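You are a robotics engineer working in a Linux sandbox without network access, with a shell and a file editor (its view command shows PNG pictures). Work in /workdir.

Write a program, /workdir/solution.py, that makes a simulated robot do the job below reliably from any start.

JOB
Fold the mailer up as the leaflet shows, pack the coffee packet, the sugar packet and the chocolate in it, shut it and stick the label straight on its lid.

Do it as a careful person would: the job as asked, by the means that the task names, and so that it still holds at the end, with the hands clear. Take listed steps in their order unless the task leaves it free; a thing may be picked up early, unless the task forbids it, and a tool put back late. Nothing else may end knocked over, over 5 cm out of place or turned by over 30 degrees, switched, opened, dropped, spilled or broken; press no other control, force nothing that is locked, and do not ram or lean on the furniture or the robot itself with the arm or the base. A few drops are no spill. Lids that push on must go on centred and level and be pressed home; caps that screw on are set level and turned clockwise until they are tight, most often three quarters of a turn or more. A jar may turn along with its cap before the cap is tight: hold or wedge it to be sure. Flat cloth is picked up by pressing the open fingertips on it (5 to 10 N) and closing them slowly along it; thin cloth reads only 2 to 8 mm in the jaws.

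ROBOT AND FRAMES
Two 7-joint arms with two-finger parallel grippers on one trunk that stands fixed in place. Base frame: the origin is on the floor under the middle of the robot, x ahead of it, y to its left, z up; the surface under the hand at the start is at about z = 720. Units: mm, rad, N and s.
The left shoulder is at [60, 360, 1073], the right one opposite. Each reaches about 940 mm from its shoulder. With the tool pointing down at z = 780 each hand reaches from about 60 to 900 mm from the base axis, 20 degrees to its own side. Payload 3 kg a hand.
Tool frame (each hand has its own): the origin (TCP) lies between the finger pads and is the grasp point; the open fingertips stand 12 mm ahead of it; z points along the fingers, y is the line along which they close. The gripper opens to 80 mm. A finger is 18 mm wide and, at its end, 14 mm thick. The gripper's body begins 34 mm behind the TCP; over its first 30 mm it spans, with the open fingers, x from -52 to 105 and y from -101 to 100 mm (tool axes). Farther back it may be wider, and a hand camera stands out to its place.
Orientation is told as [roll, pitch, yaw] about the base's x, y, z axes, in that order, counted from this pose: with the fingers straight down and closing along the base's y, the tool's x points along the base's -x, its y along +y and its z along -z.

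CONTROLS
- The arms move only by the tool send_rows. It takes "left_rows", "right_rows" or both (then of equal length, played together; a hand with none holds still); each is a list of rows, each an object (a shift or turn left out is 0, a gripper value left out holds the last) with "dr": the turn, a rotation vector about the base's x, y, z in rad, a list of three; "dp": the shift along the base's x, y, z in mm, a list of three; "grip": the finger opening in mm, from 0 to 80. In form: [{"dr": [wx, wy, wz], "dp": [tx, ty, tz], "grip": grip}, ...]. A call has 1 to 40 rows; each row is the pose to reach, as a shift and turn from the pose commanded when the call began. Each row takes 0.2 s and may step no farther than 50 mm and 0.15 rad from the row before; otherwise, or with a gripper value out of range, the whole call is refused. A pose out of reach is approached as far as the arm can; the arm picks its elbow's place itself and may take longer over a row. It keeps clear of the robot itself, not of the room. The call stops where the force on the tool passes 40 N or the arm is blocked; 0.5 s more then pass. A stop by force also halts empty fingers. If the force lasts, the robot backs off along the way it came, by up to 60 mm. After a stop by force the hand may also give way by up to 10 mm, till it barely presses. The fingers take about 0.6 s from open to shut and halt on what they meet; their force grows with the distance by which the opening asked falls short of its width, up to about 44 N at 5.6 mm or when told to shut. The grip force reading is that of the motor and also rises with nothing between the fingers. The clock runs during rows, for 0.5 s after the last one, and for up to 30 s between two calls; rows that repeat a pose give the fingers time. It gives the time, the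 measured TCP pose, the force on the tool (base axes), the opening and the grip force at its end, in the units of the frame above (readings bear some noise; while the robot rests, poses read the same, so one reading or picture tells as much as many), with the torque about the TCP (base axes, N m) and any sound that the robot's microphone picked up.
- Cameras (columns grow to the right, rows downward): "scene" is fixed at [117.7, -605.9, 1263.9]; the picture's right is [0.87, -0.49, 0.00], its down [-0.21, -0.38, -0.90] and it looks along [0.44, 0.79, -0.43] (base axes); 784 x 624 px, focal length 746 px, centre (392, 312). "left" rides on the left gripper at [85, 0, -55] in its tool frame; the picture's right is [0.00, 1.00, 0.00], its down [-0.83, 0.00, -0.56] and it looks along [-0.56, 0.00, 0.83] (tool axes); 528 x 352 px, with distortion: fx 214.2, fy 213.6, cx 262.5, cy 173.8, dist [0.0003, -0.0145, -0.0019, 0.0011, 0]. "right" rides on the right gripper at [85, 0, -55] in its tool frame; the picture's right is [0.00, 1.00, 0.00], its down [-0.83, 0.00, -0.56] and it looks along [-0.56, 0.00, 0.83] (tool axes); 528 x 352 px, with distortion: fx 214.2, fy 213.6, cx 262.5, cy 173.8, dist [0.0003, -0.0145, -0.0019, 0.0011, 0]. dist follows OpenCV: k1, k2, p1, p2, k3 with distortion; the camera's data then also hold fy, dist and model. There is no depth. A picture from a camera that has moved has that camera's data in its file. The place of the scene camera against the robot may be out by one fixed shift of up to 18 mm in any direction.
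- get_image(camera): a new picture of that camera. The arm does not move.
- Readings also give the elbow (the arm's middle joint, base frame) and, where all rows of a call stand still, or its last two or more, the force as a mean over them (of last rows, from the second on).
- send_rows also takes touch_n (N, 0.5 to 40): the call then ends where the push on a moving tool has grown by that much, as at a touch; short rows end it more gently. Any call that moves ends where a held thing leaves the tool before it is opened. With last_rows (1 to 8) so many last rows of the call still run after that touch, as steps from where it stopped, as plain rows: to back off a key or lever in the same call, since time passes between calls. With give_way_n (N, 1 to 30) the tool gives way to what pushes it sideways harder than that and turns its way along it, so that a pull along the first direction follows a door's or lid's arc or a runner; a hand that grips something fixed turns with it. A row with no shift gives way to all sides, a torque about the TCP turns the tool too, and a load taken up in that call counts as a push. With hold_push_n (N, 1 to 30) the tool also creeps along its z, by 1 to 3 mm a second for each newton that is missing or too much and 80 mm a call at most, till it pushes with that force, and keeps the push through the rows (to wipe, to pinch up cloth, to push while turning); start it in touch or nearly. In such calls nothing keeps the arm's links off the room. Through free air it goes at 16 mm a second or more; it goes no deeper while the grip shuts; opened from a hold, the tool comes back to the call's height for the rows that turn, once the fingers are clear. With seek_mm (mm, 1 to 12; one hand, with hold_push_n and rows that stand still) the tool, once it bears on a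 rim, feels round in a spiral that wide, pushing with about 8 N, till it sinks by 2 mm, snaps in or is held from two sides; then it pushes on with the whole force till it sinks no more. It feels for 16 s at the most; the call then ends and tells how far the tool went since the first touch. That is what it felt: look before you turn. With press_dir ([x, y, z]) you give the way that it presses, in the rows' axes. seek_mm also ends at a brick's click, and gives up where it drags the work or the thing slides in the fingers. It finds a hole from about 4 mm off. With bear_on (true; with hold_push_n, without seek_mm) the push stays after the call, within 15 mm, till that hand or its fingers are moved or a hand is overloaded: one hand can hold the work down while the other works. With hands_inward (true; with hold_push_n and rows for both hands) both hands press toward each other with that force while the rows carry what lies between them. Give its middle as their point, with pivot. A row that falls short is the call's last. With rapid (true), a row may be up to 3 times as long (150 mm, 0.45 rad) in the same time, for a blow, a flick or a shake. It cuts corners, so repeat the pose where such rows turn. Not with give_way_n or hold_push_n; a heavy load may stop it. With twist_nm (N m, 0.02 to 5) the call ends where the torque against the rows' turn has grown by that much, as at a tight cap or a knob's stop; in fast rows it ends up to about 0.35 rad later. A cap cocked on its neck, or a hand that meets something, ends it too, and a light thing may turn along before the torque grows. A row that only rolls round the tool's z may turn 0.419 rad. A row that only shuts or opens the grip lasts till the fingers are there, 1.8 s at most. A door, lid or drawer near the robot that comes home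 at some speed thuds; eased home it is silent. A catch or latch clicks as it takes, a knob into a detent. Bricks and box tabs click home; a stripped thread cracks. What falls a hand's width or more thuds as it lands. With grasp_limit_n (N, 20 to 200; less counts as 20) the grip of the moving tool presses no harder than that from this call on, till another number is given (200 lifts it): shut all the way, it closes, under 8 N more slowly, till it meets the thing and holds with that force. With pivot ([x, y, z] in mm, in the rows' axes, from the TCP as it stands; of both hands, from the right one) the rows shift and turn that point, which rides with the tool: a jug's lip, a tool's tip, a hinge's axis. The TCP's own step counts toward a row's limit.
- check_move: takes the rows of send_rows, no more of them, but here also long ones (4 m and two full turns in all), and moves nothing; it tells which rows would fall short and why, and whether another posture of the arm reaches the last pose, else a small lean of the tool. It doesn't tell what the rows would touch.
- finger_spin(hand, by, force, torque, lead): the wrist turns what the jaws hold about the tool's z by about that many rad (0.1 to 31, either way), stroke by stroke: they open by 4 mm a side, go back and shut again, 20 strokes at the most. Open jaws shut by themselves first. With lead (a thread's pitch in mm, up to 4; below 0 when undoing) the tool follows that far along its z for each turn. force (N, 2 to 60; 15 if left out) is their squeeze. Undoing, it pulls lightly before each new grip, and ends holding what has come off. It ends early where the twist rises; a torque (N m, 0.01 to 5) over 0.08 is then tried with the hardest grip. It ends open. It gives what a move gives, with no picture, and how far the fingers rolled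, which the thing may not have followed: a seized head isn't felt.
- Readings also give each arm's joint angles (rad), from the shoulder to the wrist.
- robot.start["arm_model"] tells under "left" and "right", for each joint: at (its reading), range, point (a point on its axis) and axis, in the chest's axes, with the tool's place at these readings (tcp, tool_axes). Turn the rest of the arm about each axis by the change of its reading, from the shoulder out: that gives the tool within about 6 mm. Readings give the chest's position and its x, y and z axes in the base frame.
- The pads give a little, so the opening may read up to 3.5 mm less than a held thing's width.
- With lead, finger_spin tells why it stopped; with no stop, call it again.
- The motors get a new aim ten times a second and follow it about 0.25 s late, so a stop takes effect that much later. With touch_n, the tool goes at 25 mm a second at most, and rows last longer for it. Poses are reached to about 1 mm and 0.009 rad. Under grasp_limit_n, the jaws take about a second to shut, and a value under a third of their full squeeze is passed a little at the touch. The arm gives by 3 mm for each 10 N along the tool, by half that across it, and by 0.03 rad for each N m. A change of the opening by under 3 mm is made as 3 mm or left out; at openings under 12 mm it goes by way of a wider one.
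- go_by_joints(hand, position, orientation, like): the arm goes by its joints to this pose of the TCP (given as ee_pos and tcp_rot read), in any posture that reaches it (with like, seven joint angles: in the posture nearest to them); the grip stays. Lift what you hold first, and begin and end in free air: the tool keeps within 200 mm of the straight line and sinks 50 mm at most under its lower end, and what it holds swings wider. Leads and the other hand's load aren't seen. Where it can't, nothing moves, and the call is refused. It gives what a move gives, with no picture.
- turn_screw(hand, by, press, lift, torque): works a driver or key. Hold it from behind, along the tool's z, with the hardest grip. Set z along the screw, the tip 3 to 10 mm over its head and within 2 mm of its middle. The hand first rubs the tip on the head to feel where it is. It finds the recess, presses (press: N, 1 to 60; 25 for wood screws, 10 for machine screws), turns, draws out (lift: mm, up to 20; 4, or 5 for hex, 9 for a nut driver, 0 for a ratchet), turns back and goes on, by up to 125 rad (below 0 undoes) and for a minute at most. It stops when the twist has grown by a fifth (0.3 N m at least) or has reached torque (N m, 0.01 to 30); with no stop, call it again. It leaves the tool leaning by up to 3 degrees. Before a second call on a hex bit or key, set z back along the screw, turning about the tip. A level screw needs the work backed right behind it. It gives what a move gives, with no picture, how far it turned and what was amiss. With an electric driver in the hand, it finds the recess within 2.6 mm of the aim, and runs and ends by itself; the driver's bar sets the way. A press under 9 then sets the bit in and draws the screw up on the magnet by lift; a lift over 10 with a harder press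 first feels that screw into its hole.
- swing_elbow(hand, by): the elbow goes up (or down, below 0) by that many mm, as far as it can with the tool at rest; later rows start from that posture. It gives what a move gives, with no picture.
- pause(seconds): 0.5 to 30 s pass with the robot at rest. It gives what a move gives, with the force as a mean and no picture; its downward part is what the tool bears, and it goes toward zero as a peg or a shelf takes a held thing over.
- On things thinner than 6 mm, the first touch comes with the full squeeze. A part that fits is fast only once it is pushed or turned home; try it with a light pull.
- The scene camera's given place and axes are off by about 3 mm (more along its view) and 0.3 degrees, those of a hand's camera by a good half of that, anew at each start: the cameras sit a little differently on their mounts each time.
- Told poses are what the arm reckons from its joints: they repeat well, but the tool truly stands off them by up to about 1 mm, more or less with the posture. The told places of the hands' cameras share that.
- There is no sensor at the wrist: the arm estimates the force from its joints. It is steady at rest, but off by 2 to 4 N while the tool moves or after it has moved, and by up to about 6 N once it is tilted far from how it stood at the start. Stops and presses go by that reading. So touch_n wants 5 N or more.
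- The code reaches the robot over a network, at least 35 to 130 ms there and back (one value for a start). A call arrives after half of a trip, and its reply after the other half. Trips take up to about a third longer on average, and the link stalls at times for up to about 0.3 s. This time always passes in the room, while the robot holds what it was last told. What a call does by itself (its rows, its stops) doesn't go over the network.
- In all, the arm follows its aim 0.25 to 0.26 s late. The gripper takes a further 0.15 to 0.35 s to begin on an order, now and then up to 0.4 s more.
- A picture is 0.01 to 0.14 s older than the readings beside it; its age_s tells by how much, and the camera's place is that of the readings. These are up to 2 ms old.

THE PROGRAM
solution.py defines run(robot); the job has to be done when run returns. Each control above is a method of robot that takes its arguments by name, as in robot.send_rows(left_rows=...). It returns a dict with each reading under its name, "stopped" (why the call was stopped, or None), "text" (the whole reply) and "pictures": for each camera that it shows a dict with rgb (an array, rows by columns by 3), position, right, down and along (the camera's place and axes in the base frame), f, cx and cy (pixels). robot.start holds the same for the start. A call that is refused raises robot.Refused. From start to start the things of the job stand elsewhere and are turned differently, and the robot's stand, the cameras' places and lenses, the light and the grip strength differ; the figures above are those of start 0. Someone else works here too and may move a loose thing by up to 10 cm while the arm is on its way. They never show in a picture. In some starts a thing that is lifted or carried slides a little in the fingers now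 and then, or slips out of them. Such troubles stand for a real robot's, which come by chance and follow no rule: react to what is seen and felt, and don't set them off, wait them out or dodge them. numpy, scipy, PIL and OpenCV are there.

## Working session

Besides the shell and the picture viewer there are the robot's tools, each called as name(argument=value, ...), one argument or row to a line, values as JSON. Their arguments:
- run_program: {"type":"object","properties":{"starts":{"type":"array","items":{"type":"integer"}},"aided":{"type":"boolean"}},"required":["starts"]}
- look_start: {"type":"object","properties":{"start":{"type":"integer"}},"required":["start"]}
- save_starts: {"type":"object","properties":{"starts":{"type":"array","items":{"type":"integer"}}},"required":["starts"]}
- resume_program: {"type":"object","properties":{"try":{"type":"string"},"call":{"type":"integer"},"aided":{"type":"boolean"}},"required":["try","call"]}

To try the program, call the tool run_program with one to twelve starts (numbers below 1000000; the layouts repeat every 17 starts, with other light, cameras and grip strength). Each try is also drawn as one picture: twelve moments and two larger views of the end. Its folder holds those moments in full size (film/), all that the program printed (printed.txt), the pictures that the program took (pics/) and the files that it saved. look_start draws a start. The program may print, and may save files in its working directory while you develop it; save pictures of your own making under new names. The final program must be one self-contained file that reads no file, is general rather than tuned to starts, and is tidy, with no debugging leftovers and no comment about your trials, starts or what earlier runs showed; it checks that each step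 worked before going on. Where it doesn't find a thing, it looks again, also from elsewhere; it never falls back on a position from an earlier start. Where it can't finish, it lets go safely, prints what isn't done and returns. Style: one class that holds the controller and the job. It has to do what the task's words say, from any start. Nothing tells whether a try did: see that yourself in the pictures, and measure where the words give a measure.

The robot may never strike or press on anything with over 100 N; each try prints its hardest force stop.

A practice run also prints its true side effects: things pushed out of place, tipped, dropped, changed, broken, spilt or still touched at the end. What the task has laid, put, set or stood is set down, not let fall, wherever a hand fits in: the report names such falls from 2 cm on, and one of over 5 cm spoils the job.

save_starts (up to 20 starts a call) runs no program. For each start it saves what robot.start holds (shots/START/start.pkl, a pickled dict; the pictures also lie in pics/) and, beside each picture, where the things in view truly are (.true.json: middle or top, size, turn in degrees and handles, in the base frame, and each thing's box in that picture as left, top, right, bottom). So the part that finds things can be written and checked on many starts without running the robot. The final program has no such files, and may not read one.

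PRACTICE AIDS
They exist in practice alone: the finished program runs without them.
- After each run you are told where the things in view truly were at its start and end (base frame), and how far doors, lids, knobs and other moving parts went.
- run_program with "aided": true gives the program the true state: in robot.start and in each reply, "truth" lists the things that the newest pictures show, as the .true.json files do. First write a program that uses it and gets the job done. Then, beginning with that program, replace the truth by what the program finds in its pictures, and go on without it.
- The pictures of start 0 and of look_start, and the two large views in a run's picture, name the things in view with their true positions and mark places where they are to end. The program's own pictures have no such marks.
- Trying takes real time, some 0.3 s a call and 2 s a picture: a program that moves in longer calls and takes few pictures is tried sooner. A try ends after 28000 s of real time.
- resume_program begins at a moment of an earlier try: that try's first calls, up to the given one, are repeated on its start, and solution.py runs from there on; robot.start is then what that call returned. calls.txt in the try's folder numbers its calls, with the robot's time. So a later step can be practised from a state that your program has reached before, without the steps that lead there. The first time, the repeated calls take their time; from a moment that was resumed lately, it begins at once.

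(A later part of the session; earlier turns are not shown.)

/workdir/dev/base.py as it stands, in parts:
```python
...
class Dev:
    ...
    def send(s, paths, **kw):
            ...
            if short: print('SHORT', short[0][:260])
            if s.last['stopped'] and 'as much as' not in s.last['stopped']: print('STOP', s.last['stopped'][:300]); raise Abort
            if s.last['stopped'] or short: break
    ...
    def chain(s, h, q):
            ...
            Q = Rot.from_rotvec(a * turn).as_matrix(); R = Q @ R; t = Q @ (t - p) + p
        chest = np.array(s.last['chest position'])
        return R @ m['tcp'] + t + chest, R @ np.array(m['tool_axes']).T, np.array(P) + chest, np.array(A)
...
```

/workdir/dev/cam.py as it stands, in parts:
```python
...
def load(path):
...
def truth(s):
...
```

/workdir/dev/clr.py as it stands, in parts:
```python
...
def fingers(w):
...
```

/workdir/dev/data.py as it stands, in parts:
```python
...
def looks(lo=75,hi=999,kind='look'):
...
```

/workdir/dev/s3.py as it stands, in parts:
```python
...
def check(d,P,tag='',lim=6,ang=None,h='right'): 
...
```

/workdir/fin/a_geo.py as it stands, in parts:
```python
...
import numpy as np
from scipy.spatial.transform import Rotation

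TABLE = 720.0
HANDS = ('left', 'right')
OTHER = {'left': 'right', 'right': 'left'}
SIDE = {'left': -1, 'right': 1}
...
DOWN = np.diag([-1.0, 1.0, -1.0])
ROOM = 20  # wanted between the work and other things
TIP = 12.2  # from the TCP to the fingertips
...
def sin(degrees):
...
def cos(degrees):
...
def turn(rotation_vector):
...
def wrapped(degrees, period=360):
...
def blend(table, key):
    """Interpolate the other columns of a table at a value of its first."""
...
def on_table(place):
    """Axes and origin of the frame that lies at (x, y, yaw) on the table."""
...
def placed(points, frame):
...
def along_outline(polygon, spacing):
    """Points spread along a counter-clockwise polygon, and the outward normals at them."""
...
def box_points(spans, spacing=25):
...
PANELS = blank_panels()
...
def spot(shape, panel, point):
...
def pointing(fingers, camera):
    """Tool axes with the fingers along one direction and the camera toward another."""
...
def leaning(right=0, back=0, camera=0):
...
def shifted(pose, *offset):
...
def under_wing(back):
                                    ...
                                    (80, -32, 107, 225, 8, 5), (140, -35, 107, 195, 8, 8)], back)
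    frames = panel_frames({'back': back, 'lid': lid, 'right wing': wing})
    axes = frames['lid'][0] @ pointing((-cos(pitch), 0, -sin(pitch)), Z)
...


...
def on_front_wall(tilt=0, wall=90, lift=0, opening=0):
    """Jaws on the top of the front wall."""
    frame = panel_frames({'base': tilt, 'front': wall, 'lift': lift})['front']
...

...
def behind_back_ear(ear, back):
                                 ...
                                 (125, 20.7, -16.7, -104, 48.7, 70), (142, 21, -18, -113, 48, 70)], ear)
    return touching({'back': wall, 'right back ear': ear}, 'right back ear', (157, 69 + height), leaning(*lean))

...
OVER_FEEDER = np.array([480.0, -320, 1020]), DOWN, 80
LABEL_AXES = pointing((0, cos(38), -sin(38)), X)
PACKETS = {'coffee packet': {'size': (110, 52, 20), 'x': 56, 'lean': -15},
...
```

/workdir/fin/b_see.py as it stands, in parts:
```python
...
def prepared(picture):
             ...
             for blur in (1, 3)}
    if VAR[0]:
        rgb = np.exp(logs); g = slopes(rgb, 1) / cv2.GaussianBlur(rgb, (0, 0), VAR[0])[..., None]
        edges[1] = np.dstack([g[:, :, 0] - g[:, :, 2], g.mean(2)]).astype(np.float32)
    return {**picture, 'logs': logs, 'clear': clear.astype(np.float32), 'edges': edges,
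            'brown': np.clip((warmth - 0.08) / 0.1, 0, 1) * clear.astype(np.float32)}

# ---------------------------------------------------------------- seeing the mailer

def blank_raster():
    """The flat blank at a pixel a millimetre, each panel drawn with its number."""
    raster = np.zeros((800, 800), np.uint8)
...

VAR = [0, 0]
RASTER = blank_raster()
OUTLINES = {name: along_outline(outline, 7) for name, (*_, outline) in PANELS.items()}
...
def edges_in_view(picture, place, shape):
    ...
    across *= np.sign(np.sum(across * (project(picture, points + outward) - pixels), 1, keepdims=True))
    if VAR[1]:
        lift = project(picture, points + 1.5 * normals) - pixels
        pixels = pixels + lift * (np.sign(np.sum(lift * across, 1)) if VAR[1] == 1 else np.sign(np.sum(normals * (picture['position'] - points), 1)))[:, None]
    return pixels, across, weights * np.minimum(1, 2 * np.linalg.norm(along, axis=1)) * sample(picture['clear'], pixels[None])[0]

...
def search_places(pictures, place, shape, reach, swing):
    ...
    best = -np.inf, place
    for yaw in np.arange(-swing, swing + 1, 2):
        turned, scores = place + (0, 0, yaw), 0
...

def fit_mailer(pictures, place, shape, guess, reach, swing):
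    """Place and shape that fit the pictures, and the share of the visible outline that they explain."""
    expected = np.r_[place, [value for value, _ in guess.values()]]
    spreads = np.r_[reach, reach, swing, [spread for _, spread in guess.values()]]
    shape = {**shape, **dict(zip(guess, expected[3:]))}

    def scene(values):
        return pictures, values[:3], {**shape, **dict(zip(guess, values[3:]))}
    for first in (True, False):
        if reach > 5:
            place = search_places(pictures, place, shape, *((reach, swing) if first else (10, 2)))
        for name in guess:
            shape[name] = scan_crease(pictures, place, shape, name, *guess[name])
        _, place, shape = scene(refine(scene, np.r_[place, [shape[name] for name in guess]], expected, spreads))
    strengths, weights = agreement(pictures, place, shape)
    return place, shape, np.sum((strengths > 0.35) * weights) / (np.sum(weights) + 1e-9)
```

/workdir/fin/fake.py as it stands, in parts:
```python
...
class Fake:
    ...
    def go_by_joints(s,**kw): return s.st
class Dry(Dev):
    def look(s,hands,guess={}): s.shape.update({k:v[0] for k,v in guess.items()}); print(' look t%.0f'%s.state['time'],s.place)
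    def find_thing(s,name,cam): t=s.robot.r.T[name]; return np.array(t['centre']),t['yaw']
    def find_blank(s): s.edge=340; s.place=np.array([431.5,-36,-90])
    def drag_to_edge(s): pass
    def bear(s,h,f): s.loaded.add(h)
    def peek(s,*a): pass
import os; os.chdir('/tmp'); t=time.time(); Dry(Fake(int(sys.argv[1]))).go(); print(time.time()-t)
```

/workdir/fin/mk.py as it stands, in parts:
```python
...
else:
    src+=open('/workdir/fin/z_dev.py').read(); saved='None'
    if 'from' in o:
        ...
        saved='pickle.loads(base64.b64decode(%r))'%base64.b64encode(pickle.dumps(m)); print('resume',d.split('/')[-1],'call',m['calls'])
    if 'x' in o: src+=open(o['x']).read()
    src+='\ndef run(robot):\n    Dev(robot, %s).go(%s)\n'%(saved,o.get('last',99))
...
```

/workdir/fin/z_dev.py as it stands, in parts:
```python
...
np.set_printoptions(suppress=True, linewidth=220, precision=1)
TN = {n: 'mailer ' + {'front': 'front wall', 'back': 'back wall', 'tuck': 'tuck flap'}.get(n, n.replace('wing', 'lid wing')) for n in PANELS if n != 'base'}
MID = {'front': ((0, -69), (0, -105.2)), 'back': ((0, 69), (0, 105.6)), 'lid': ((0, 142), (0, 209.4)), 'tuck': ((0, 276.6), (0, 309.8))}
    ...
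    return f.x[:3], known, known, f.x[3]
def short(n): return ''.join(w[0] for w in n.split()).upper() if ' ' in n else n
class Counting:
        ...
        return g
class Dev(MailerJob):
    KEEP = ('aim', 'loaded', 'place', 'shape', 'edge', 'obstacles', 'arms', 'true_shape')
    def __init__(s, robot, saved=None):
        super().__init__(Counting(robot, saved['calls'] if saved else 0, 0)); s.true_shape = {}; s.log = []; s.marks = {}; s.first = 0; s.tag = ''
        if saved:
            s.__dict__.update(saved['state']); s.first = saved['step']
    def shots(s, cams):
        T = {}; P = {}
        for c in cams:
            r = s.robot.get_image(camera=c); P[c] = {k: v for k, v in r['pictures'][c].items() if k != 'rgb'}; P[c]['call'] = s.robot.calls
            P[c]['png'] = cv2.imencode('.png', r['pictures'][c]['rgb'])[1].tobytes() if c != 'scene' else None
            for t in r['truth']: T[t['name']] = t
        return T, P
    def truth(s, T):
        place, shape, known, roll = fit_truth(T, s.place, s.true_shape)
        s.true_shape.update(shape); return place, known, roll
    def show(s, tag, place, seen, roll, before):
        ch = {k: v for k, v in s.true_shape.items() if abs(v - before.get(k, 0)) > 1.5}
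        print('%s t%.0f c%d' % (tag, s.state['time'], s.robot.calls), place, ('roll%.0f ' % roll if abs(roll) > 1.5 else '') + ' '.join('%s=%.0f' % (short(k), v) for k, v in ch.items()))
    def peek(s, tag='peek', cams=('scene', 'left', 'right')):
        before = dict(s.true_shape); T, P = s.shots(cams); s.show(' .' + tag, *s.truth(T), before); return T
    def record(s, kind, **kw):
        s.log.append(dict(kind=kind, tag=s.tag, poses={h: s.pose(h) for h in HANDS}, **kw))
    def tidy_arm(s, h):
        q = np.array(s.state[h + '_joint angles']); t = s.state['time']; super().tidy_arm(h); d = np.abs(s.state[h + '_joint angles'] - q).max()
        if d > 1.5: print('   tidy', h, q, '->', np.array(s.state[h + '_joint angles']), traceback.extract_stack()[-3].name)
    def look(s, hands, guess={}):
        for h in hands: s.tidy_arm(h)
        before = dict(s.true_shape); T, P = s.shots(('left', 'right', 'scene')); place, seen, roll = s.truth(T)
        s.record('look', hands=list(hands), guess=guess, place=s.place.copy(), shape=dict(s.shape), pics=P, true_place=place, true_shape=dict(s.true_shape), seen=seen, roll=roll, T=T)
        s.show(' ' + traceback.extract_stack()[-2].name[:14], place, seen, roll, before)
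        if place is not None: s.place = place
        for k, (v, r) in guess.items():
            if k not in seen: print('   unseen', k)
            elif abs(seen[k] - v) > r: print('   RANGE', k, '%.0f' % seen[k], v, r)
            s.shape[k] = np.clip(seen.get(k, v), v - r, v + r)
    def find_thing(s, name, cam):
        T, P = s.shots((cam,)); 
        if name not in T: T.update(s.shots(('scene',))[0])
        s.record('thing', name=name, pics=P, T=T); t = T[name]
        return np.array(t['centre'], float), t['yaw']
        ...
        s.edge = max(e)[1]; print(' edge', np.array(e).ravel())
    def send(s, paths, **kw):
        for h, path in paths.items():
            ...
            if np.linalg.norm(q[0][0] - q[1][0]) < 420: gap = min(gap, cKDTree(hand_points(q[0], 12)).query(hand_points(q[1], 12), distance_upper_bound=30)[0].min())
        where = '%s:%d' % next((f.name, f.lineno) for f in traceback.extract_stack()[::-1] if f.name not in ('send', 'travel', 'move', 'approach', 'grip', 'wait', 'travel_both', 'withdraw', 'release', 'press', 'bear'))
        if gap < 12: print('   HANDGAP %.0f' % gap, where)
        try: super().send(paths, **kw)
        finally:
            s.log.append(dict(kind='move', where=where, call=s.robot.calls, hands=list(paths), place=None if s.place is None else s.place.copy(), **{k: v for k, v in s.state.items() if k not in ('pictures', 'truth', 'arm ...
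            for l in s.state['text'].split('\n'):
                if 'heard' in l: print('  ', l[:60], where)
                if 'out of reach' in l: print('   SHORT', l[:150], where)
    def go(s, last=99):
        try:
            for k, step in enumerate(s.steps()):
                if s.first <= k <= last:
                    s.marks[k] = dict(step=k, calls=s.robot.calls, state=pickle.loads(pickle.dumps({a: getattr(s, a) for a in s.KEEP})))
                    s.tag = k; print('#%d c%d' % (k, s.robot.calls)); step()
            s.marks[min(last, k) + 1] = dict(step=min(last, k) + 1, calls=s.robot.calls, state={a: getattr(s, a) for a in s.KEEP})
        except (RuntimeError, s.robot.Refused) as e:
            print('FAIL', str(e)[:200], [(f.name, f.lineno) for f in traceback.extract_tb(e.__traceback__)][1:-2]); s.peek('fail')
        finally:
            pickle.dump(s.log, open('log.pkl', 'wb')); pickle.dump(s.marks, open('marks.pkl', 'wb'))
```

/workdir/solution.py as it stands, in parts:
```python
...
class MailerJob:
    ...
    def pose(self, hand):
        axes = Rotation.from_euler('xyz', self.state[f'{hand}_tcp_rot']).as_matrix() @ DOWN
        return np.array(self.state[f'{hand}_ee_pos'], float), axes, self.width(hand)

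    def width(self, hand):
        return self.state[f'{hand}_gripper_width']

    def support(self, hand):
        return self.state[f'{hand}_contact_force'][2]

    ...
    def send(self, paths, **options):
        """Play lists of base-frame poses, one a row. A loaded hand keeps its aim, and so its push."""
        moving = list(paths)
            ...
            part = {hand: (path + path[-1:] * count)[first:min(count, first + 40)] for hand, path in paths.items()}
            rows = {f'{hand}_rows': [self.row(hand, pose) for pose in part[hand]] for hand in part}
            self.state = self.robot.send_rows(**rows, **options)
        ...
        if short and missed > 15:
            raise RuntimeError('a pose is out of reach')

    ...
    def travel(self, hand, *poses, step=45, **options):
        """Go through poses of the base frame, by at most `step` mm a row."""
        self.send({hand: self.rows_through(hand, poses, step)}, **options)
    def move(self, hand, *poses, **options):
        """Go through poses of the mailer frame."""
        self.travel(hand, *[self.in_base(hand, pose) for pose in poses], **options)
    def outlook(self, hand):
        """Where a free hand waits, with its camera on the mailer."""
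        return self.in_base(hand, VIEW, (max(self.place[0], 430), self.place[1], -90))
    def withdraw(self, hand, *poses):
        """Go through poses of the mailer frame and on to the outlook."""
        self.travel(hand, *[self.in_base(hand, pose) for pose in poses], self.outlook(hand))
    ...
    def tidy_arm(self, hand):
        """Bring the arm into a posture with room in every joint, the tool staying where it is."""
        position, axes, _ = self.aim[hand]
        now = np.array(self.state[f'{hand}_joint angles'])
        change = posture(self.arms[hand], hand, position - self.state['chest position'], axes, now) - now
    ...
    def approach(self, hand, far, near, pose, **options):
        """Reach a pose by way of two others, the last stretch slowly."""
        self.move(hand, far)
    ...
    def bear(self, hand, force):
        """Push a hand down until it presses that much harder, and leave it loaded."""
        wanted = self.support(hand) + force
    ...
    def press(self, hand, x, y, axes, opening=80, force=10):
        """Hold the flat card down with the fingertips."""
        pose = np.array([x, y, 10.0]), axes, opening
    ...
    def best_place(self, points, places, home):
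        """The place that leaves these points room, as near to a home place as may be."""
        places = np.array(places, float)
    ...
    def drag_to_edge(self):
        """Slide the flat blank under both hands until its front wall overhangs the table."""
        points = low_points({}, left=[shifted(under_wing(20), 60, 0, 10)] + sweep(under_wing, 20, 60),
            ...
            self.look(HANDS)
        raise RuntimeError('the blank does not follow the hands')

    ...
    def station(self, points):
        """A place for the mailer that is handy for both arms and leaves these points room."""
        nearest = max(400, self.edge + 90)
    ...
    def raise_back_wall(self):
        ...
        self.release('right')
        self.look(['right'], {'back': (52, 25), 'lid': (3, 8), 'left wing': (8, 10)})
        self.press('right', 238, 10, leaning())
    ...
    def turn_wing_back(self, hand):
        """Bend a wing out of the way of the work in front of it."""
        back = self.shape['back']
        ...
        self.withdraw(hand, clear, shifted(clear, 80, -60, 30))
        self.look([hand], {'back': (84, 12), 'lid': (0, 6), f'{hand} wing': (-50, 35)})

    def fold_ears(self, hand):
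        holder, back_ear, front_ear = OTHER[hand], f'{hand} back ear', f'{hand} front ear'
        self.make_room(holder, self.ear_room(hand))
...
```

View /workdir/view/a.png

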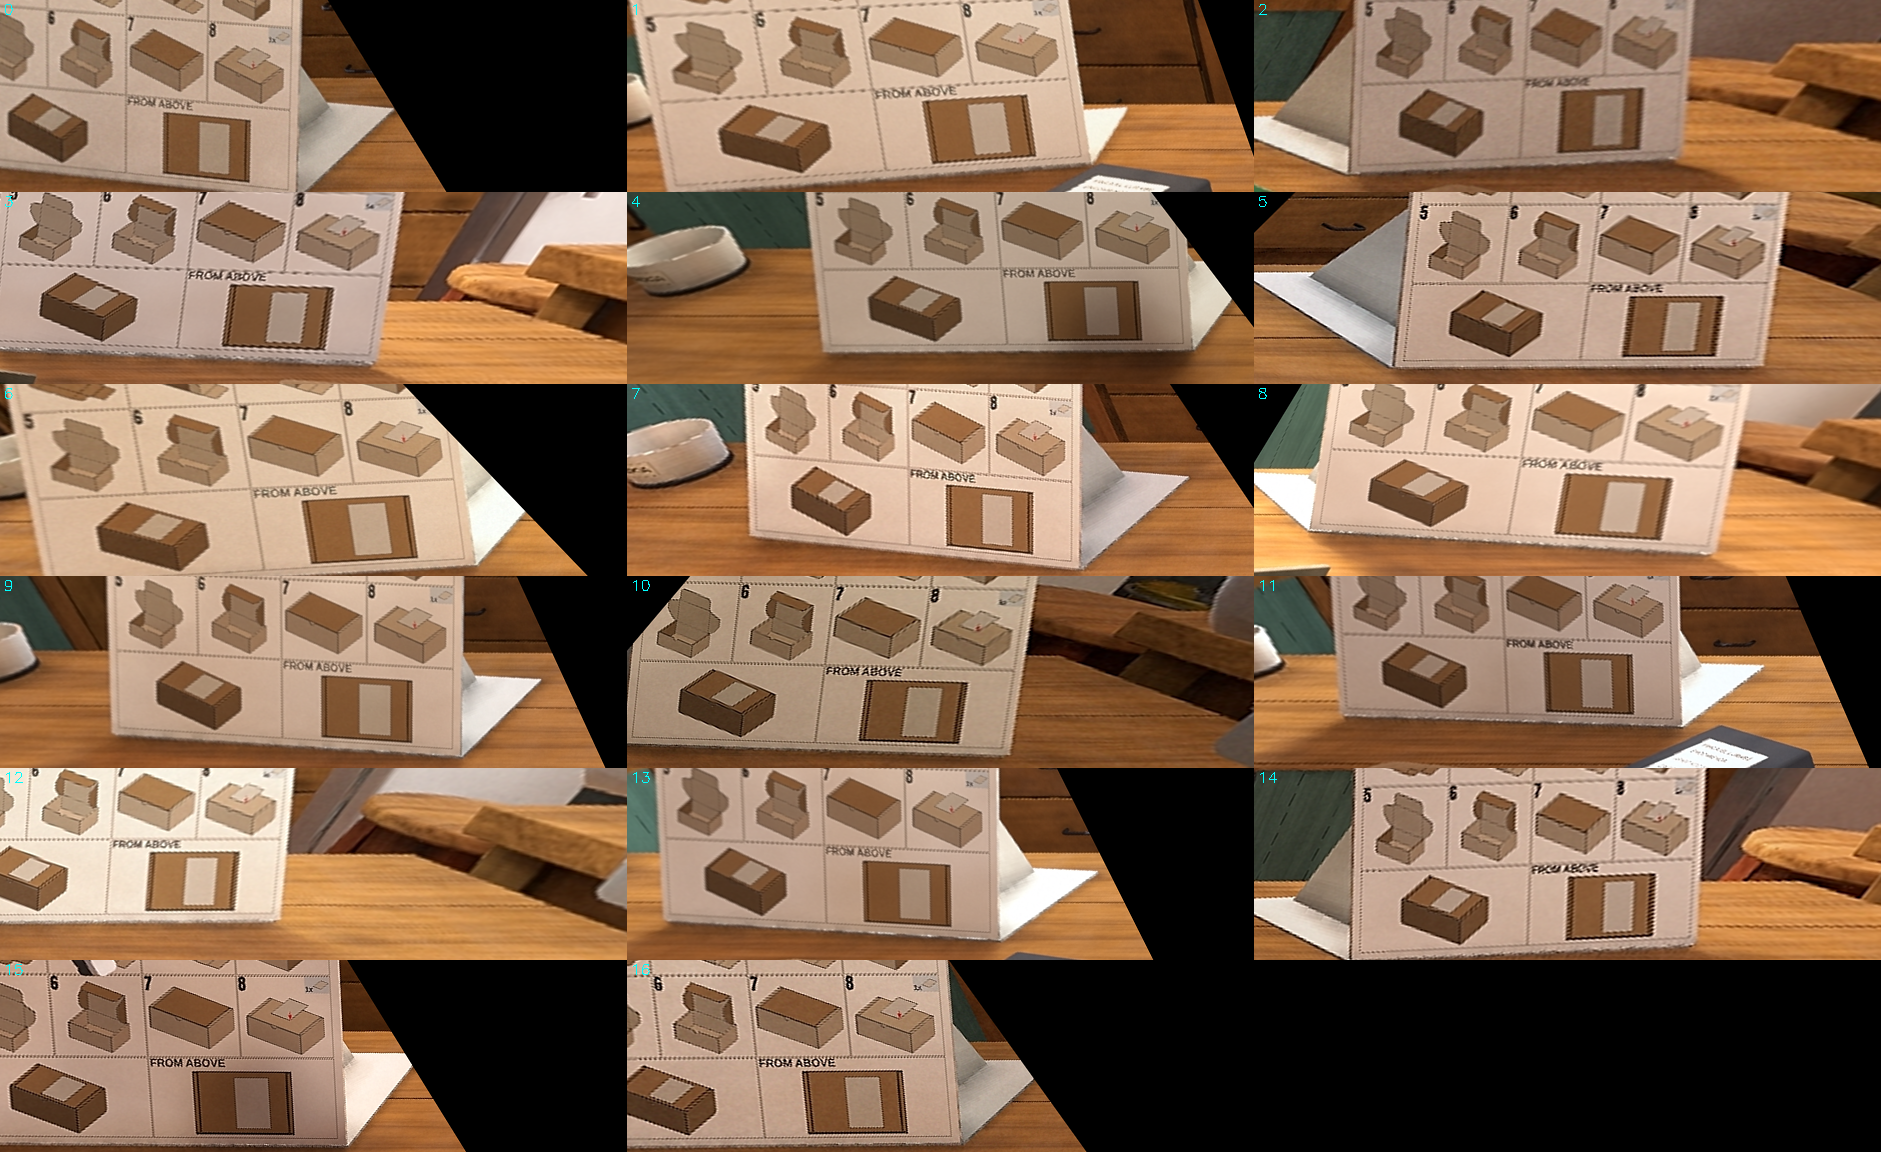

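```bash
cd /workdir/fin; python - <<'E'
s=open('b_see.py').read()
a=s.index("    if VAR[0]:"); b=s.index("    return {**picture, 'logs'")
s=s[:a]+s[b:]
a=s.index("    if VAR[1]:"); b=s.index("    return pixels, across, weights * np")
s=s[:a]+"""    thickness = project(picture, points + 1.5 * normals) - pixels
    pixels += thickness * np.sign(np.sum(thickness * across, 1, keepdims=True))
"""+s[b:]
s=s.replace("VAR = [0, 0]\n","")
s=s.replace('''

# ---------------------------------------------------------------- seeing the mailer
''','''

def top_view(picture, image, xs, ys, height=0):
    """An image of that picture as it lies on a level over the table, a row for each x."""
    grid = np.stack(np.meshgrid(xs, ys, [TABLE + height], indexing='ij'), -1)[:, :, 0]
    return sample(image, project(picture, grid))


# ---------------------------------------------------------------- seeing the table and the things on it

def rises(profiles, length=6):
    """By how much values grow at each place along the rows."""
    return cv2.filter2D(profiles, -1, np.repeat([[-1.0, 1.0]], length, 1) / length, borderType=cv2.BORDER_REPLICATE)


def front_edge(pictures):
    """x at which the floor's colour gives way to that of the wood."""
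    xs, ys, steps = np.arange(150.0, 460), np.arange(-380.0, 381, 10), []
    for picture in pictures:
        warmth = top_view(picture, picture['logs'][..., 1] - picture['logs'][..., 2], xs, ys).T
        clear = cv2.erode(top_view(picture, picture['clear'], xs, ys).T, np.ones((1, 15)))
        steps.append(np.clip(rises(warmth), 0, 0.5) * (clear > 0.99))
    return xs[np.argmax(np.vstack(steps).sum(0))] - 0.5


def right_end(picture, beyond):
    """y of the dark gap that parts the table from the higher counter on its right."""
    xs, ys = np.arange(400.0, 700, 10), np.arange(beyond, beyond - 300, -2.0)
    light = top_view(picture, picture['logs'].mean(2), xs, ys)
    falls = -np.median(rises(light), 0)
    return ys[np.argmax(falls > 0.7 * falls.max())]


def likeness(picture, name):
    """0 to 1 for each pixel: how much it has the colour of that thing."""
    red, green, blue = np.moveaxis(picture['logs'], -1, 0)
    redness, warmth = red - green, green - blue
    return np.clip({'coffee packet': (redness - warmth) / 0.4, 'sugar packet': (warmth - 1.3 * np.abs(redness)) / 0.4,
                    'chocolate': (0.05 - redness) / 0.25, 'label': (np.exp(blue) - 110) / 90}[name], 0, 1)


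def search_block(picture, name, size, level):
    """The place on a level where a rectangle of the thing's size and colour stands out most."""
    xs, ys = np.arange(250.0, 950, 3), np.arange(-650.0, 750, 3)
    image = top_view(picture, likeness(picture, name) * picture['clear'], xs, ys, level + size[2])
    offsets = np.stack(np.meshgrid(*[np.arange(-84, 85, 3)] * 2, indexing='ij'), -1)
    best = -np.inf, None
    for yaw in range(0, 180, 6):
        beyond = np.max(np.abs(offsets @ turn(yaw * Z)[:2, :2]) - np.divide(size[:2], 2), -1)
        inside, around = beyond < 0, (beyond > 3) & (beyond < 16)
        scores = cv2.filter2D(image, -1, inside / inside.sum() - 1.5 * around / around.sum())
        i, j = np.unravel_index(np.argmax(scores), scores.shape)
        best = max(best, (scores[i, j], (xs[i], ys[j], yaw)))
    return np.array(best[1])


def fit_block(picture, name, size, level):
    """Place of a flat block that lies on a level, and how clearly its outline shows there (0 to 1)."""
    image = likeness(picture, name)
    rim, outward = along_outline(np.array([(-1, -1), (1, -1), (1, 1), (-1, 1)]) * size[:2] / 2, 3)

    def contrast(place, blur):
        frame = on_table(place)
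        points, normals = placed(rim + level * Z, frame), outward @ frame[0].T
        points[:, 2] += size[2] * (np.sum(normals * (picture['position'] - points), 1) < 0)
        pixels = project(picture, points + np.multiply.outer(np.linspace(-blur, blur, 6), normals))
        values = sample(image, pixels)
        return np.mean((values[:3] - values[3:]).mean(0) * sample(picture['clear'], pixels).min(0))
    place = search_block(picture, name, size, level)
    for blur in (8, 3):
        simplex = place + np.vstack([np.zeros(3), np.eye(3)]) * blur / 2
        place = minimize(lambda trial: -contrast(trial, blur), place, method='Nelder-Mead',
                         options={'initial_simplex': simplex, 'xatol': 0.05}).x
    return place, contrast(place, 3)


# ---------------------------------------------------------------- seeing the mailer
''')
open('b_see.py','w').write(s)
s=open('a_geo.py').read()
s=s.replace("from scipy.spatial.transform","from scipy.optimize import minimize\nfrom scipy.spatial.transform")
s=s.replace("LABEL_AXES = ","BOARD, FEEDER = 8, 75  # their heights\nLABEL = (76, 114, 0)\nLABEL_OFFSET = 19  # to the right of the lid's middle, as the leaflet shows\nLABEL_AXES = ")
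open('a_geo.py','w').write(s)
E
./mk.py; cd ..; export OMP_NUM_THREADS=1 OPENBLAS_NUM_THREADS=1; python - <<'E'
import sys,time; sys.path.insert(0,'dev')
from data import *
import cam
for n in range(17):
    T=cam.truth(n); P={h:prepared(cam.load(f'shots/{n}/pics/000_{h}.png')) for h in HANDS}; o='%2d'%n; t0=time.time()
    for k in list(PACKETS)+['label']:
        pl,q=fit_block(P['right'],k,LABEL,75) if k=='label' else fit_block(P['left'],k,PACKETS[k]['size'],8)
        d=pl-[*T[k]['centre'][:2],T[k]['yaw']]; o+=' | %4.0f %4.0f %3.0f q%.2f'%(d[0],d[1],wrapped(d[2],180),q)
    print(o,' end %.0f'%right_end(P['right'],T['label']['centre'][1]-110),'%.1fs'%(time.time()-t0))
for run in (75,78,79,83):
    L=[e for e in looks(run,run) if e['tag']==0]; Th=[e for e in looks(run,run,'thing') if e['name']=='label']
    for e,t in zip(L[::2],Th): print(e['id'],front_edge([prepared(picture(e['pics'][h])) for h in HANDS]),right_end(prepared(picture(t['pics']['right'])),t['T']['label']['centre'][1]-110))
E
```

```text
 0 |    1    2  -0 q0.67 |    2    2  -1 q0.61 |    4    1   0 q0.47 |   -1    3  -1 q0.70  end -432 0.8s
 1 |   -4   -1   1 q0.41 |   -2   -0   0 q0.64 |   -2   -1   0 q0.57 |    1   -1   0 q0.69  end -587 0.8s
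 2 |   -0    0  -0 q0.53 |    2    1  -1 q0.52 |    2    1  -0 q0.45 |   -1   -5  -0 q0.79  end -351 0.8s
 3 |   -5   -1   0 q0.57 |   -4   -2  -0 q0.63 |   -3   -2   0 q0.49 |   -2   -2   1 q0.54  end -489 0.8s
 4 |    2    0   0 q0.69 |    2    0  -0 q0.60 |    3    0  -0 q0.53 |  314  289 -78 q0.10  end -639 0.7s
 5 |   -2   -2   1 q0.67 |   -1   -3   0 q0.58 |    1   -3  -0 q0.55 |   -1   -1  -0 q0.70  end -541 0.7s
 6 |   -1   -2  -0 q0.75 |   -0   -3  -0 q0.65 |   -0   -2  -0 q0.56 |    1   -1  -1 q0.66  end -535 0.7s
 7 |   -1   -3  -0 q0.76 |   -1   -2  -1 q0.62 |   -1   -2  -1 q0.52 |  -19    0  -1 q0.30  end -575 0.7s
 8 |   -2    1  -1 q0.70 |   -1    1  -0 q0.58 |    0    0  -1 q0.49 |   -2    2  -0 q0.76  end -581 0.7s
 9 |   -0    0  -1 q0.56 |    0    0  -1 q0.56 |    1   -1  -0 q0.52 |    1   -2  -0 q0.83  end -574 0.8s
10 |   -2    1   1 q0.57 |   -1   -0   0 q0.50 |   -1    0   0 q0.43 |    1   -1   0 q0.78  end -487 0.9s
11 |    1    1   1 q0.41 |    3    1   0 q0.48 |    6    1   1 q0.42 |   -0   -3  -0 q0.71  end -540 0.8s
12 |   -1    0   1 q0.64 |    1    1   1 q0.57 |    2    1   1 q0.34 |   -1   -2  -1 q0.65  end -336 0.8s
13 |    2    1   0 q0.41 |    4    0  -0 q0.56 |    2    1  -0 q0.62 |   -0    2  -0 q0.79  end -439 0.8s
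14 |   -3   -1  -0 q0.54 |   -2   -1   0 q0.59 |   -2   -3   0 q0.58 |   -0  -10  -0 q0.57  end -551 0.8s
15 |   -3    2   0 q0.61 |   -1    2  -0 q0.55 |   -0    2  -0 q0.49 |   18  -21 -90 q0.36  end -350 0.8s
16 |    1   -3   0 q0.62 |    2   -3  -1 q0.57 |    2   -4  -1 q0.39 |   -1   -1  -1 q0.77  end -406 0.8s
075s7:4 338.5 -635.0
078s0:4 290.5 -436.0
078s10:4 341.5 -489.0
078s15:4 242.5 -488.0
078s4:4 239.5 -639.0
079s0:4 290.5 -436.0
079s10:4 341.5 -489.0
079s15:4 241.5 -488.0
079s4:4 239.5 -639.0
083s0:4 290.5 -436.0
```

```bash
cd /workdir/fin; cp d_job.py /workdir/dev/d_job_old.txt; python - <<'E'
s=open('b_see.py').read()
s=s.replace("return ys[np.argmax(falls > 0.7 * falls.max())]","return ys[np.argmax(falls > 0.6 * min(1, falls.max()))]")
a=s.index("def fit_mailer(")
s=s[:a]+'''def fit_mailer(pictures, place, shape, guess, reach, swing):
    """Score, share of the visible outline that is met, place and shape of the best fit to the pictures."""
    expected = np.r_[place, [value for value, _ in guess.values()]]
    spreads = np.r_[reach, reach, swing, [spread for _, spread in guess.values()]]
    shape = {**shape, **dict(zip(guess, expected[3:]))}

    def scene(values):
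        return pictures, values[:3], {**shape, **dict(zip(guess, values[3:]))}
    for limits in ((reach, swing), (5, 0)):
        place = search_places(pictures, place, shape, *limits)
        for name in guess:
            shape[name] = scan_crease(pictures, place, shape, name, *guess[name])
        _, place, shape = scene(refine(scene, np.r_[place, [shape[name] for name in guess]], expected, spreads))
    strengths, weights = agreement(pictures, place, shape)
    return np.sum((strengths - 0.3) * weights), np.sum((strengths > 0.35) * weights) / (np.sum(weights) + 20), place, shape
'''
s=s.replace("""    for yaw in np.arange(-swing, swing + 1, 2):""","""    for yaw in np.arange(-swing, swing + 1, 2):""")
s=s.replace('''def fit_block(picture, name, size, level):
    """Place of a flat block that lies on a level, and how clearly its outline shows there (0 to 1)."""''','''def fit_block(picture, name, size, level):
    """How clearly (0 to 1) a flat block that lies on a level shows, the middle of its top, and its yaw."""''')
s=s.replace("    return place, contrast(place, 3)","    return contrast(place, 3), np.array([*place[:2], TABLE + level + size[2]]), place[2]")
open('b_see.py','w').write(s)

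s=open('a_geo.py').read()
a=s.index("VIEW = ")
s=s[:a]+'''def holding_label(angle, radius=97, up=0):
    """Jaws on the label's near end, which they swing down about its far end on the lid."""
    tip = np.array([LABEL_OFFSET, 57 - radius * cos(angle), 76 + radius * sin(angle) + up])
    return tip - TIP * LABEL_AXES[:, 2], LABEL_AXES, 0


VIEW = np.array([215.0, -10, 290]), leaning(18), 80
SURVEY = {'left': (np.array([500.0, 370, 1020]), DOWN, 80), 'right': (np.array([480.0, -320, 1020]), DOWN, 80)}
BOARD, FEEDER = 8, 75  # their heights
PACKETS = {'coffee packet': (56, -15), 'sugar packet': (-58, 15), 'chocolate': (-2, 0)}  # X in the box, lean of the hand
SIZES = {'coffee packet': (110, 52, 20), 'sugar packet': (90, 48, 18), 'chocolate': (100, 45, 17), 'label': (76, 114, 0)}
LABEL_OFFSET = 19  # to the right of the lid's middle, as the leaflet shows
LABEL_AXES = pointing((0, cos(38), -sin(38)), X)
'''
open('a_geo.py','w').write(s)
E
cat > d_job.py <<'E'


class MailerJob:
    """The robot's controller and the steps of the job. A step that goes wrong raises RuntimeError."""

    def __init__(self, robot):
        self.robot = robot
        self.state = robot.start
        self.arms = robot.start.get('arm_model')
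        self.aim = {hand: self.pose(hand) for hand in HANDS}
        self.mounting = {hand: np.zeros(6) for hand in HANDS}
        self.loaded = set()  # hands that grip or press the mailer
        self.holder = None  # the hand that keeps it still while the other works
        self.carrier = None  # the hand that carries a packet
        self.place = np.array([450.0, 0, -90])  # the mailer's x, y and yaw
        self.shape = dict.fromkeys([*PANELS, 'lift'], 0)  # the angles of its creases
        self.edge = None  # x of the table's front edge
        self.obstacles = []

    # ------------------------------------------------------------ controller

    def pose(self, hand):
        axes = Rotation.from_euler('xyz', self.state[f'{hand}_tcp_rot']).as_matrix() @ DOWN
        return np.array(self.state[f'{hand}_ee_pos'], float), axes, self.width(hand)

    def width(self, hand):
        return self.state[f'{hand}_gripper_width']

    def support(self, hand):
        return self.state[f'{hand}_contact_force'][2]

    def in_base(self, hand, pose, place=None):
        frame = on_table(self.place if place is None else place)
        position, axes, opening = mirrored(pose, hand)
        return placed(position, frame), frame[0] @ axes, opening

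    def row(self, hand, pose):
        position, axes, _ = self.aim[hand]
        row = {'dp': (pose[0] - position).tolist(), 'dr': Rotation.from_matrix(pose[1] @ axes.T).as_rotvec().tolist()}
        return row if pose[2] is None else {**row, 'grip': float(pose[2])}

    def send(self, paths, **options):
        """Play lists of base-frame poses, one a row. A loaded hand keeps its aim, and so its push."""
        moving = list(paths)
        paths = {**{hand: [opened(self.aim[hand], None)] for hand in self.loaded}, **paths}
        count = max(map(len, paths.values()))
        for first in range(0, count, 40):
            part = {hand: (path + path[-1:] * count)[first:min(count, first + 40)] for hand, path in paths.items()}
            rows = {f'{hand}_rows': [self.row(hand, pose) for pose in part[hand]] for hand in part}
            self.state = self.robot.send_rows(**rows, **options)
            self.aim.update({hand: part[hand][-1] for hand in part})
            stopped, short = self.state['stopped'], 'out of reach' in self.state['text']
            if stopped or short:
                break
        missed = max(np.linalg.norm(self.pose(hand)[0] - paths[hand][-1][0]) for hand in moving)
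        for hand in paths:
            if hand not in self.loaded or stopped:
                self.aim[hand] = self.pose(hand)
        if stopped and 'as much as' not in stopped:
            raise RuntimeError(stopped)
        if short and missed > 15:
            raise RuntimeError('a pose is out of reach')

    def rows_through(self, hand, poses, step):
        rows = [self.aim[hand]]
        for pose in poses:
            rows += rows_between(hand, rows[-1], pose, step)
        return rows[1:]

    def travel(self, hand, *poses, step=45, **options):
        """Go through poses of the base frame, by at most `step` mm a row."""
        self.send({hand: self.rows_through(hand, poses, step)}, **options)

    def travel_both(self, **poses):
        self.send({hand: self.rows_through(hand, poses[hand], 45) for hand in poses})

    def move(self, hand, *poses, **options):
        """Go through poses of the mailer frame."""
        self.travel(hand, *[self.in_base(hand, pose) for pose in poses], **options)

    def outlook(self, hand):
        """Where a free hand waits, with its camera on the mailer."""
        return self.in_base(hand, VIEW, (max(self.place[0], 430), self.place[1], -90))

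    def withdraw(self, hand, *poses):
        """Go through poses of the mailer frame and on to the outlook."""
        self.travel(hand, *[self.in_base(hand, pose) for pose in poses], self.outlook(hand))

    def grip(self, hand, opening, **options):
        self.travel(hand, *[opened(self.aim[hand], opening)] * 3, **options)

    def seize(self, hand, name, thinnest, thickest, force=200):
        """Shut the jaws and make sure that the thing is between them."""
        self.grip(hand, 0, grasp_limit_n=force)
        if not thinnest <= self.width(hand) <= thickest:
            raise RuntimeError(f'the jaws missed the {name}')

    def wait(self, seconds):
        self.send({hand: [opened(self.aim[hand], None)] * int(5 * seconds) for hand in HANDS})

    def tidy_arm(self, hand):
        """Bring the arm into a posture with room in every joint, the tool staying where it is."""
        position, axes, _ = self.aim[hand]
        now = np.array(self.state[f'{hand}_joint angles'])
        change = posture(self.arms[hand], hand, position - self.state['chest position'], axes, now) - now
        orientation = Rotation.from_matrix(axes @ DOWN).as_euler('xyz')
        for share in np.linspace(0, 1, int(np.abs(change).max() / 0.6 + 0.6) + 1)[1:]:
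            try:
                self.state = self.robot.go_by_joints(hand=hand, position=position.tolist(), orientation=orientation.tolist(),
                                                     like=(now + share * change).tolist())
            except self.robot.Refused:
                break
            self.aim[hand] = self.pose(hand)

    def approach(self, hand, far, near, pose):
        """Reach a pose by way of two others, the last stretch slowly."""
        self.move(hand, far)
        self.tidy_arm(hand)
        self.move(hand, near)
        self.move(hand, pose, step=15)

    def bear(self, hand, force):
        """Push a hand down until it presses that much harder, and leave it loaded."""
        wanted = self.support(hand) + force
        self.loaded.add(hand)
        for _ in range(5):
            missing = wanted - self.support(hand)
            if missing < 3:
                break
            self.travel(hand, opened(shifted(self.aim[hand], 0, 0, -min(5, missing / 3)), None), step=2)

    def press(self, hand, x, y, axes, opening=80, force=10):
        """Hold the flat card down with the fingertips."""
        pose = np.array([x, y, 10.0]), axes, opening
        self.move(hand, shifted(pose, 0, 0, 80), shifted(pose, 0, 0, 16))
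        self.move(hand, pose, step=2, touch_n=8)
        self.bear(hand, force)

    def release(self, hand, *way):
        """Open a loaded hand, lift it and go on through poses of the mailer frame to the outlook."""
        self.grip(hand, max(50, self.width(hand)))
        self.travel(hand, opened(shifted(self.aim[hand], 0, 0, 65), None))
        self.loaded.discard(hand)
        self.holder = None if self.holder == hand else self.holder
        self.aim[hand] = self.pose(hand)
        self.withdraw(hand, *way)

    def back_off(self, hand):
        """Set down what the hand carries, let go and leave for the outlook."""
        self.loaded.discard(hand)
        self.aim[hand] = self.pose(hand)
        if self.carrier == hand and self.width(hand) > 20:
            drop = self.aim[hand][0][2] - TABLE - 20
            self.travel(hand, opened(shifted(self.aim[hand], 0, 0, -drop), None), step=5, touch_n=8)
        self.carrier = None if self.carrier == hand else self.carrier
        self.holder = None if self.holder == hand else self.holder
        if self.aim[hand][0][2] < TABLE + 280:
            self.grip(hand, min(80, self.width(hand) + 25))
            clear = opened(backed(self.aim[hand], 50), None)
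            self.travel(hand, clear, shifted(clear, 0, 0, max(0, TABLE + 300 - clear[0][2])), step=15)
        self.withdraw(hand)

    def attempt(self, step, check, *arguments):
        """Do a step until its check passes, three times at most."""
        for tries_left in (2, 1, 0):
            try:
                step(*arguments)
                trouble = 'it did not stay as it should'
            except RuntimeError as error:
                trouble = str(error)
                for hand in sorted(HANDS, key=lambda hand: hand == self.holder):
                    if hand != self.holder or self.width(hand) < 0.8:
                        self.back_off(hand)
            if check(*arguments):
                return
            if not tries_left:
                raise RuntimeError(trouble)

    # ------------------------------------------------------------ looking

    def picture(self, hand):
        return remounted(prepared(self.robot.get_image(camera=hand)['pictures'][hand]), self.mounting[hand])

    def look(self, guess, hands=None):
        """Find the mailer from the outlooks. `guess` gives (expected angle, spread) for the creases that may have moved."""
        hands = hands or [hand for hand in HANDS if hand not in self.loaded]
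        for offset in (None, (-30, 0, 40), (50, 0, 20)):
            for hand in hands:
                if offset:
                    self.travel(hand, shifted(self.outlook(hand), *offset))
                self.tidy_arm(hand)
            pictures = [self.picture(hand) for hand in hands]
            fit = fit_mailer(pictures, self.place, self.shape, guess, *((10, 2) if self.holder else (35, 6)))
            if fit[1] < 0.7 and not self.holder:
                fit = max(fit, fit_mailer(pictures, self.place, self.shape, guess, 150, 44), key=lambda fit: fit[0])
            if fit[1] > 0.45:
                self.place, self.shape = fit[2:]
                return pictures
        raise RuntimeError('the mailer is not to be seen')

    def near(self, spread, *names):
        """A guess that these creases are much as they were."""
        return {name: (self.shape[name], spread) for name in names}

    def find(self, name):
        """Middle of the top and yaw of a packet or the label, looked for from where the hand is and then from elsewhere."""
        hand, levels, clarity = ('right', [FEEDER], 0.45) if name == 'label' else ('left', [BOARD, 0], 0.3)
        for offset in (None, (0, 0, 30), (-100, 0, 30), (-50, -150 * -SIDE[hand], 30), (120, 0, 30)):
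            if offset:
                self.travel(hand, shifted(self.aim[hand], 0, 0, max(0, TABLE + 300 - self.aim[hand][0][2])),
                            shifted(SURVEY[hand], *offset))
            picture = self.picture(hand)
            fit = max((fit_block(picture, name, SIZES[name], level) for level in levels), key=lambda fit: fit[0])
            if fit[0] > clarity:
                return fit[1:]
        raise RuntimeError(f'the {name} is not to be seen')

    def home_in(self, hand, name, hover):
        """Follow a thing until it is where the hand hovers; `hover` gives that pose for its middle and yaw."""
        self.travel(hand, SURVEY[hand])
        middle, yaw = self.find(name)
        for _ in range(4):
            self.travel(hand, hover(middle, yaw))
            self.tidy_arm(hand)
            last, (middle, yaw) = middle, self.find(name)
            if np.linalg.norm(middle - last) < 15:
                return middle, yaw
        raise RuntimeError(f'the {name} does not keep still')

    def survey(self):
        """Find the mailer, the cameras' true mounting, the table's edge and what stands in the way."""
        self.travel_both(**{hand: [SURVEY[hand]] for hand in HANDS})
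        views = [(hand, self.picture(hand)) for hand in HANDS]
        self.place = search_places([picture for _, picture in views], self.place, self.shape, 150, 50)
        packets = np.array([self.find(name)[0][:2] for name in PACKETS])
        label, yaw = self.find('label')
        row = np.linalg.svd(packets - packets.mean(0))[2][0]
        yaw = wrapped(yaw + 90, 180) - 90
        self.obstacles = [((*packets.mean(0), np.degrees(np.arctan2(row[1], row[0]))), (280, 150, 30)),
                          ((*(label + turn(yaw * Z) @ (14 * Y))[:2], yaw), (120, 145, FEEDER + 1)),
                          ((600, right_end(views[1][1], label[1] - 110) - 500, 0), (1200, 1000, 90))]
        self.travel_both(**{hand: [self.outlook(hand)] for hand in HANDS})
        pictures = self.look({})
        self.edge = front_edge(pictures)
        self.mounting = mounting_errors(views + list(zip(HANDS, pictures)), self.place)
        self.look({})

    # ------------------------------------------------------------ moving and holding the mailer

    def best_place(self, points, places, home):
        """The place that leaves these points room, as near to a home place as may be."""
        places = np.array(places, float)
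        costs = np.abs(places - home) @ (0.1, 0.04, 0.5)
        best, best_score = None, -np.inf
        for k in np.argsort(costs):
            if ROOM - costs[k] < best_score:
                break
            score = min(ROOM, clearance(points, places[k], self.obstacles)) - costs[k]
            if score > best_score:
                best, best_score = places[k], score
        return best

    def station(self, points):
        """A place for the mailer that is handy for both arms and leaves these points room."""
        nearest = max(400, self.edge + 90)
        places = [(x, y, yaw) for x in np.arange(nearest, max(nearest, 480) + 1, 10) for y in range(-160, 161, 10)
                  for yaw in range(-105, -74, 5) if np.hypot(x - 130, 285 - abs(y)) > 320]
        return self.best_place(points, places, (470, self.place[1] / 2, -90))

    def ear_room(self, hand):
        poses = sweep(lambda ear: behind_back_ear(ear, 85), -24, 100, 25) + sweep(behind_front_ear, -14, 40, 25)
        return low_points({**self.shape, **UPRIGHT}, **{hand: poses + [backed(poses[0], 60)]})

    def flap_room(self, hand):
        poses = [under_flap(24), shifted(under_flap(20), 55, 0, 30), shifted(under_flap(35), 70, 0, 25), under_flap(50)]
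        return low_points({**self.shape, **UPRIGHT}, **{hand: poses})

    def drag_to_edge(self):
        """Slide the flat blank under both hands until its front wall overhangs the table."""
        points = low_points({}, left=[shifted(under_wing(20), 60, 0, 10)] + sweep(under_wing, 20, 60),
                            right=[upright(238, 10, 14)])
        x = self.edge + 91.5
        goal = self.best_place(points, [(x, y, -90) for y in range(-130, 131, 10)], (x, self.place[1], -90))
        for _ in range(9):
            if np.all(np.abs(goal - self.place) < (3, 8, 1.5)):
                return
            for hand in HANDS:
                self.press(hand, 160, 30, leaning(), opening=0, force=0)
            for hand in HANDS:
                self.bear(hand, 9)
            way = 1.05 * (goal - self.place)
            length = np.linalg.norm(way[:2]) + 2.8 * abs(way[2])
            shares = np.linspace(0, min(1, 200 / length), int(min(200, length) / 6) + 2)[1:]
            self.send({hand: [self.in_base(hand, upright(160, 30, self.aim[hand][0][2] - TABLE, 0, 0), self.place + share * way)
                              for share in shares] for hand in HANDS})
            self.place = self.place + shares[-1] * way / 1.05
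            self.loaded.clear()
            self.travel_both(**{hand: [shifted(self.aim[hand], 0, 0, 60), self.outlook(hand)] for hand in HANDS})
            self.look({})
        raise RuntimeError('the blank does not follow the hands')

    def take_front_wall(self, hand, station):
        """Grip the front wall as it stands, raise it and bring the base down under it at a station."""
        tilt, wall, lift, start = self.shape['base'], self.shape['front'], self.shape['lift'], self.place
        slope = max(tilt + wall, 72)
        pose = on_front_wall(tilt, wall, lift)[0], on_front_wall(0, slope)[1], 70
        self.approach(hand, shifted(pose, 0, 0, 70), shifted(pose, 0, 0, 60), pose)
        self.seize(hand, 'front wall', 0.8, 7)

        def lowering(share):
            pose = on_front_wall(tilt * share, 90 + (slope - tilt - 90) * share, np.interp(share, (0, 0.3, 1), (5, 2, lift)))
            return self.in_base(hand, pose, start + (station - start) * np.interp(share, (0, 0.65), (1, 0)))
        self.travel(hand, *map(lowering, np.linspace(1, 0, 25)))
        self.place = station
        self.shape.update(UPRIGHT)

    def hold(self, hand, points, station=None):
        """Have a hand hold the mailer down by its front wall, where these points have room."""
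        if station is None:
            station = self.station(points)
            enough = min(ROOM, clearance(points, station, self.obstacles)) - 5
            if self.holder and clearance(points, self.place, self.obstacles) > enough:
                station = self.place
        if not self.holder:
            self.take_front_wall(hand, station)
        elif self.holder != hand:
            pose = on_front_wall(opening=50)
            self.approach(hand, shifted(pose, 110, 0, 110), shifted(pose, 10, 0, 60), pose)
            self.seize(hand, 'front wall', 0.8, 7)
            self.loaded.add(hand)
            self.release(self.holder, shifted(pose, 150, 0, 130))
        self.holder = hand
        self.loaded.add(hand)
        self.move(hand, on_front_wall(lift=5), step=15)
        self.place = station
        self.move(hand, on_front_wall(lift=5), step=15)
        self.move(hand, on_front_wall(lift=-8), step=2, touch_n=6)
        self.bear(hand, 13)
        self.withdraw(OTHER[hand])

    def steady(self, hand):
        """Have a hand keep the box still by its side wall."""
        if self.holder == hand:
            return
        pose = on_side_wall(50)
        self.approach(hand, shifted(pose, 110, -20, 130), shifted(pose, 0, -15, 50), pose)
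        self.seize(hand, 'side wall', 5, 15, force=20)
        self.loaded.add(hand)
        if self.holder:
            self.let_go_of_side_wall()
        self.holder = hand

    def let_go_of_side_wall(self):
        hand, self.holder = self.holder, None
        self.grip(hand, 50)
        self.loaded.discard(hand)
        self.withdraw(hand, shifted(on_side_wall(50), 0, -15, 50), shifted(on_side_wall(50), 150, -10, 130))

    # ------------------------------------------------------------ front and back walls

    def get_under_wing(self):
        """Rock the blank on the table's edge, so that the lid rises and comes down on the left fingers."""
        self.drag_to_edge()
        start = under_wing(20)
        self.move('left', (np.array([260, 200, 200]), pointing((-0.8, 0, -0.6), -Y), 0), shifted(start, 70, 0, 90))
        self.move('right', upright(0, -138, 130, -90), upright(0, -138, 26, -90))
        self.move('right', upright(0, -138, 15 - 0.5 * (129 + self.edge - self.place[0]), -90), step=3)
        self.move('left', shifted(start, 60, 0, 10))
        self.move('left', start, step=15)
        self.move('right', upright(0, -138, 30, -90), step=3)
        self.move('right', upright(0, -138, 90, -90))
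        self.press('right', 0, 0, leaning(0, -17, -90))
        self.move('left', *sweep(under_wing, 20, 100, 5))
        self.wait(10)
        self.move('left', *sweep(under_wing, 100, 45, 5))
        self.release('right')
        self.look({'back': (40, 40), 'lid': (3, 8), 'left wing': (8, 10)}, ['right'])
        if self.shape['back'] < 30:
            raise RuntimeError('the fingers missed the lid')

    def raise_back_wall(self):
        """Lift lid and back wall past upright, then crease the wall with the other hand."""
        if self.shape['back'] < 30:
            self.get_under_wing()
        else:
            start = under_wing(self.shape['back'] - 12)
            self.approach('left', shifted(start, 120, 15, 60), shifted(start, 70, 10, 20), start)
        bent = {'back': (132, 15), 'lid': (5, 10), 'left wing': (8, 10), 'left back ear': (-5, 10), 'right back ear': (-3, 10)}
        self.press('right', 238, 10, leaning())
        self.move('left', *sweep(under_wing, self.shape['back'] - 5, 137, 5))
        self.release('right')
        self.look(bent, ['right'])
        start = behind_back_wall(125)
        self.move('right', shifted(start, 130, 30, 90), shifted(start, 0, 15, 60), start)
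        self.move('right', behind_back_wall(152), step=2)
        self.loaded.add('right')
        self.wait(15)
        self.move('right', start, step=4)
        self.loaded.discard('right')
        self.withdraw('right', shifted(start, 0, 15, 60), shifted(start, 190, 0, 90))
        self.look(bent, ['right'])
        self.press('right', 238, 10, leaning())
        self.withdraw('left', *sweep(under_wing, 137, 72, 5), shifted(under_wing(72), 120, 15, 60))
        self.release('right')
        self.shape['back'] = 88

    def back_wall_stands(self):
        self.look({**self.near(50, 'back'), **self.near(10, 'lid', 'left wing', 'left back ear', 'right back ear')})
        return self.shape['back'] > 70

    def tip_blank(self):
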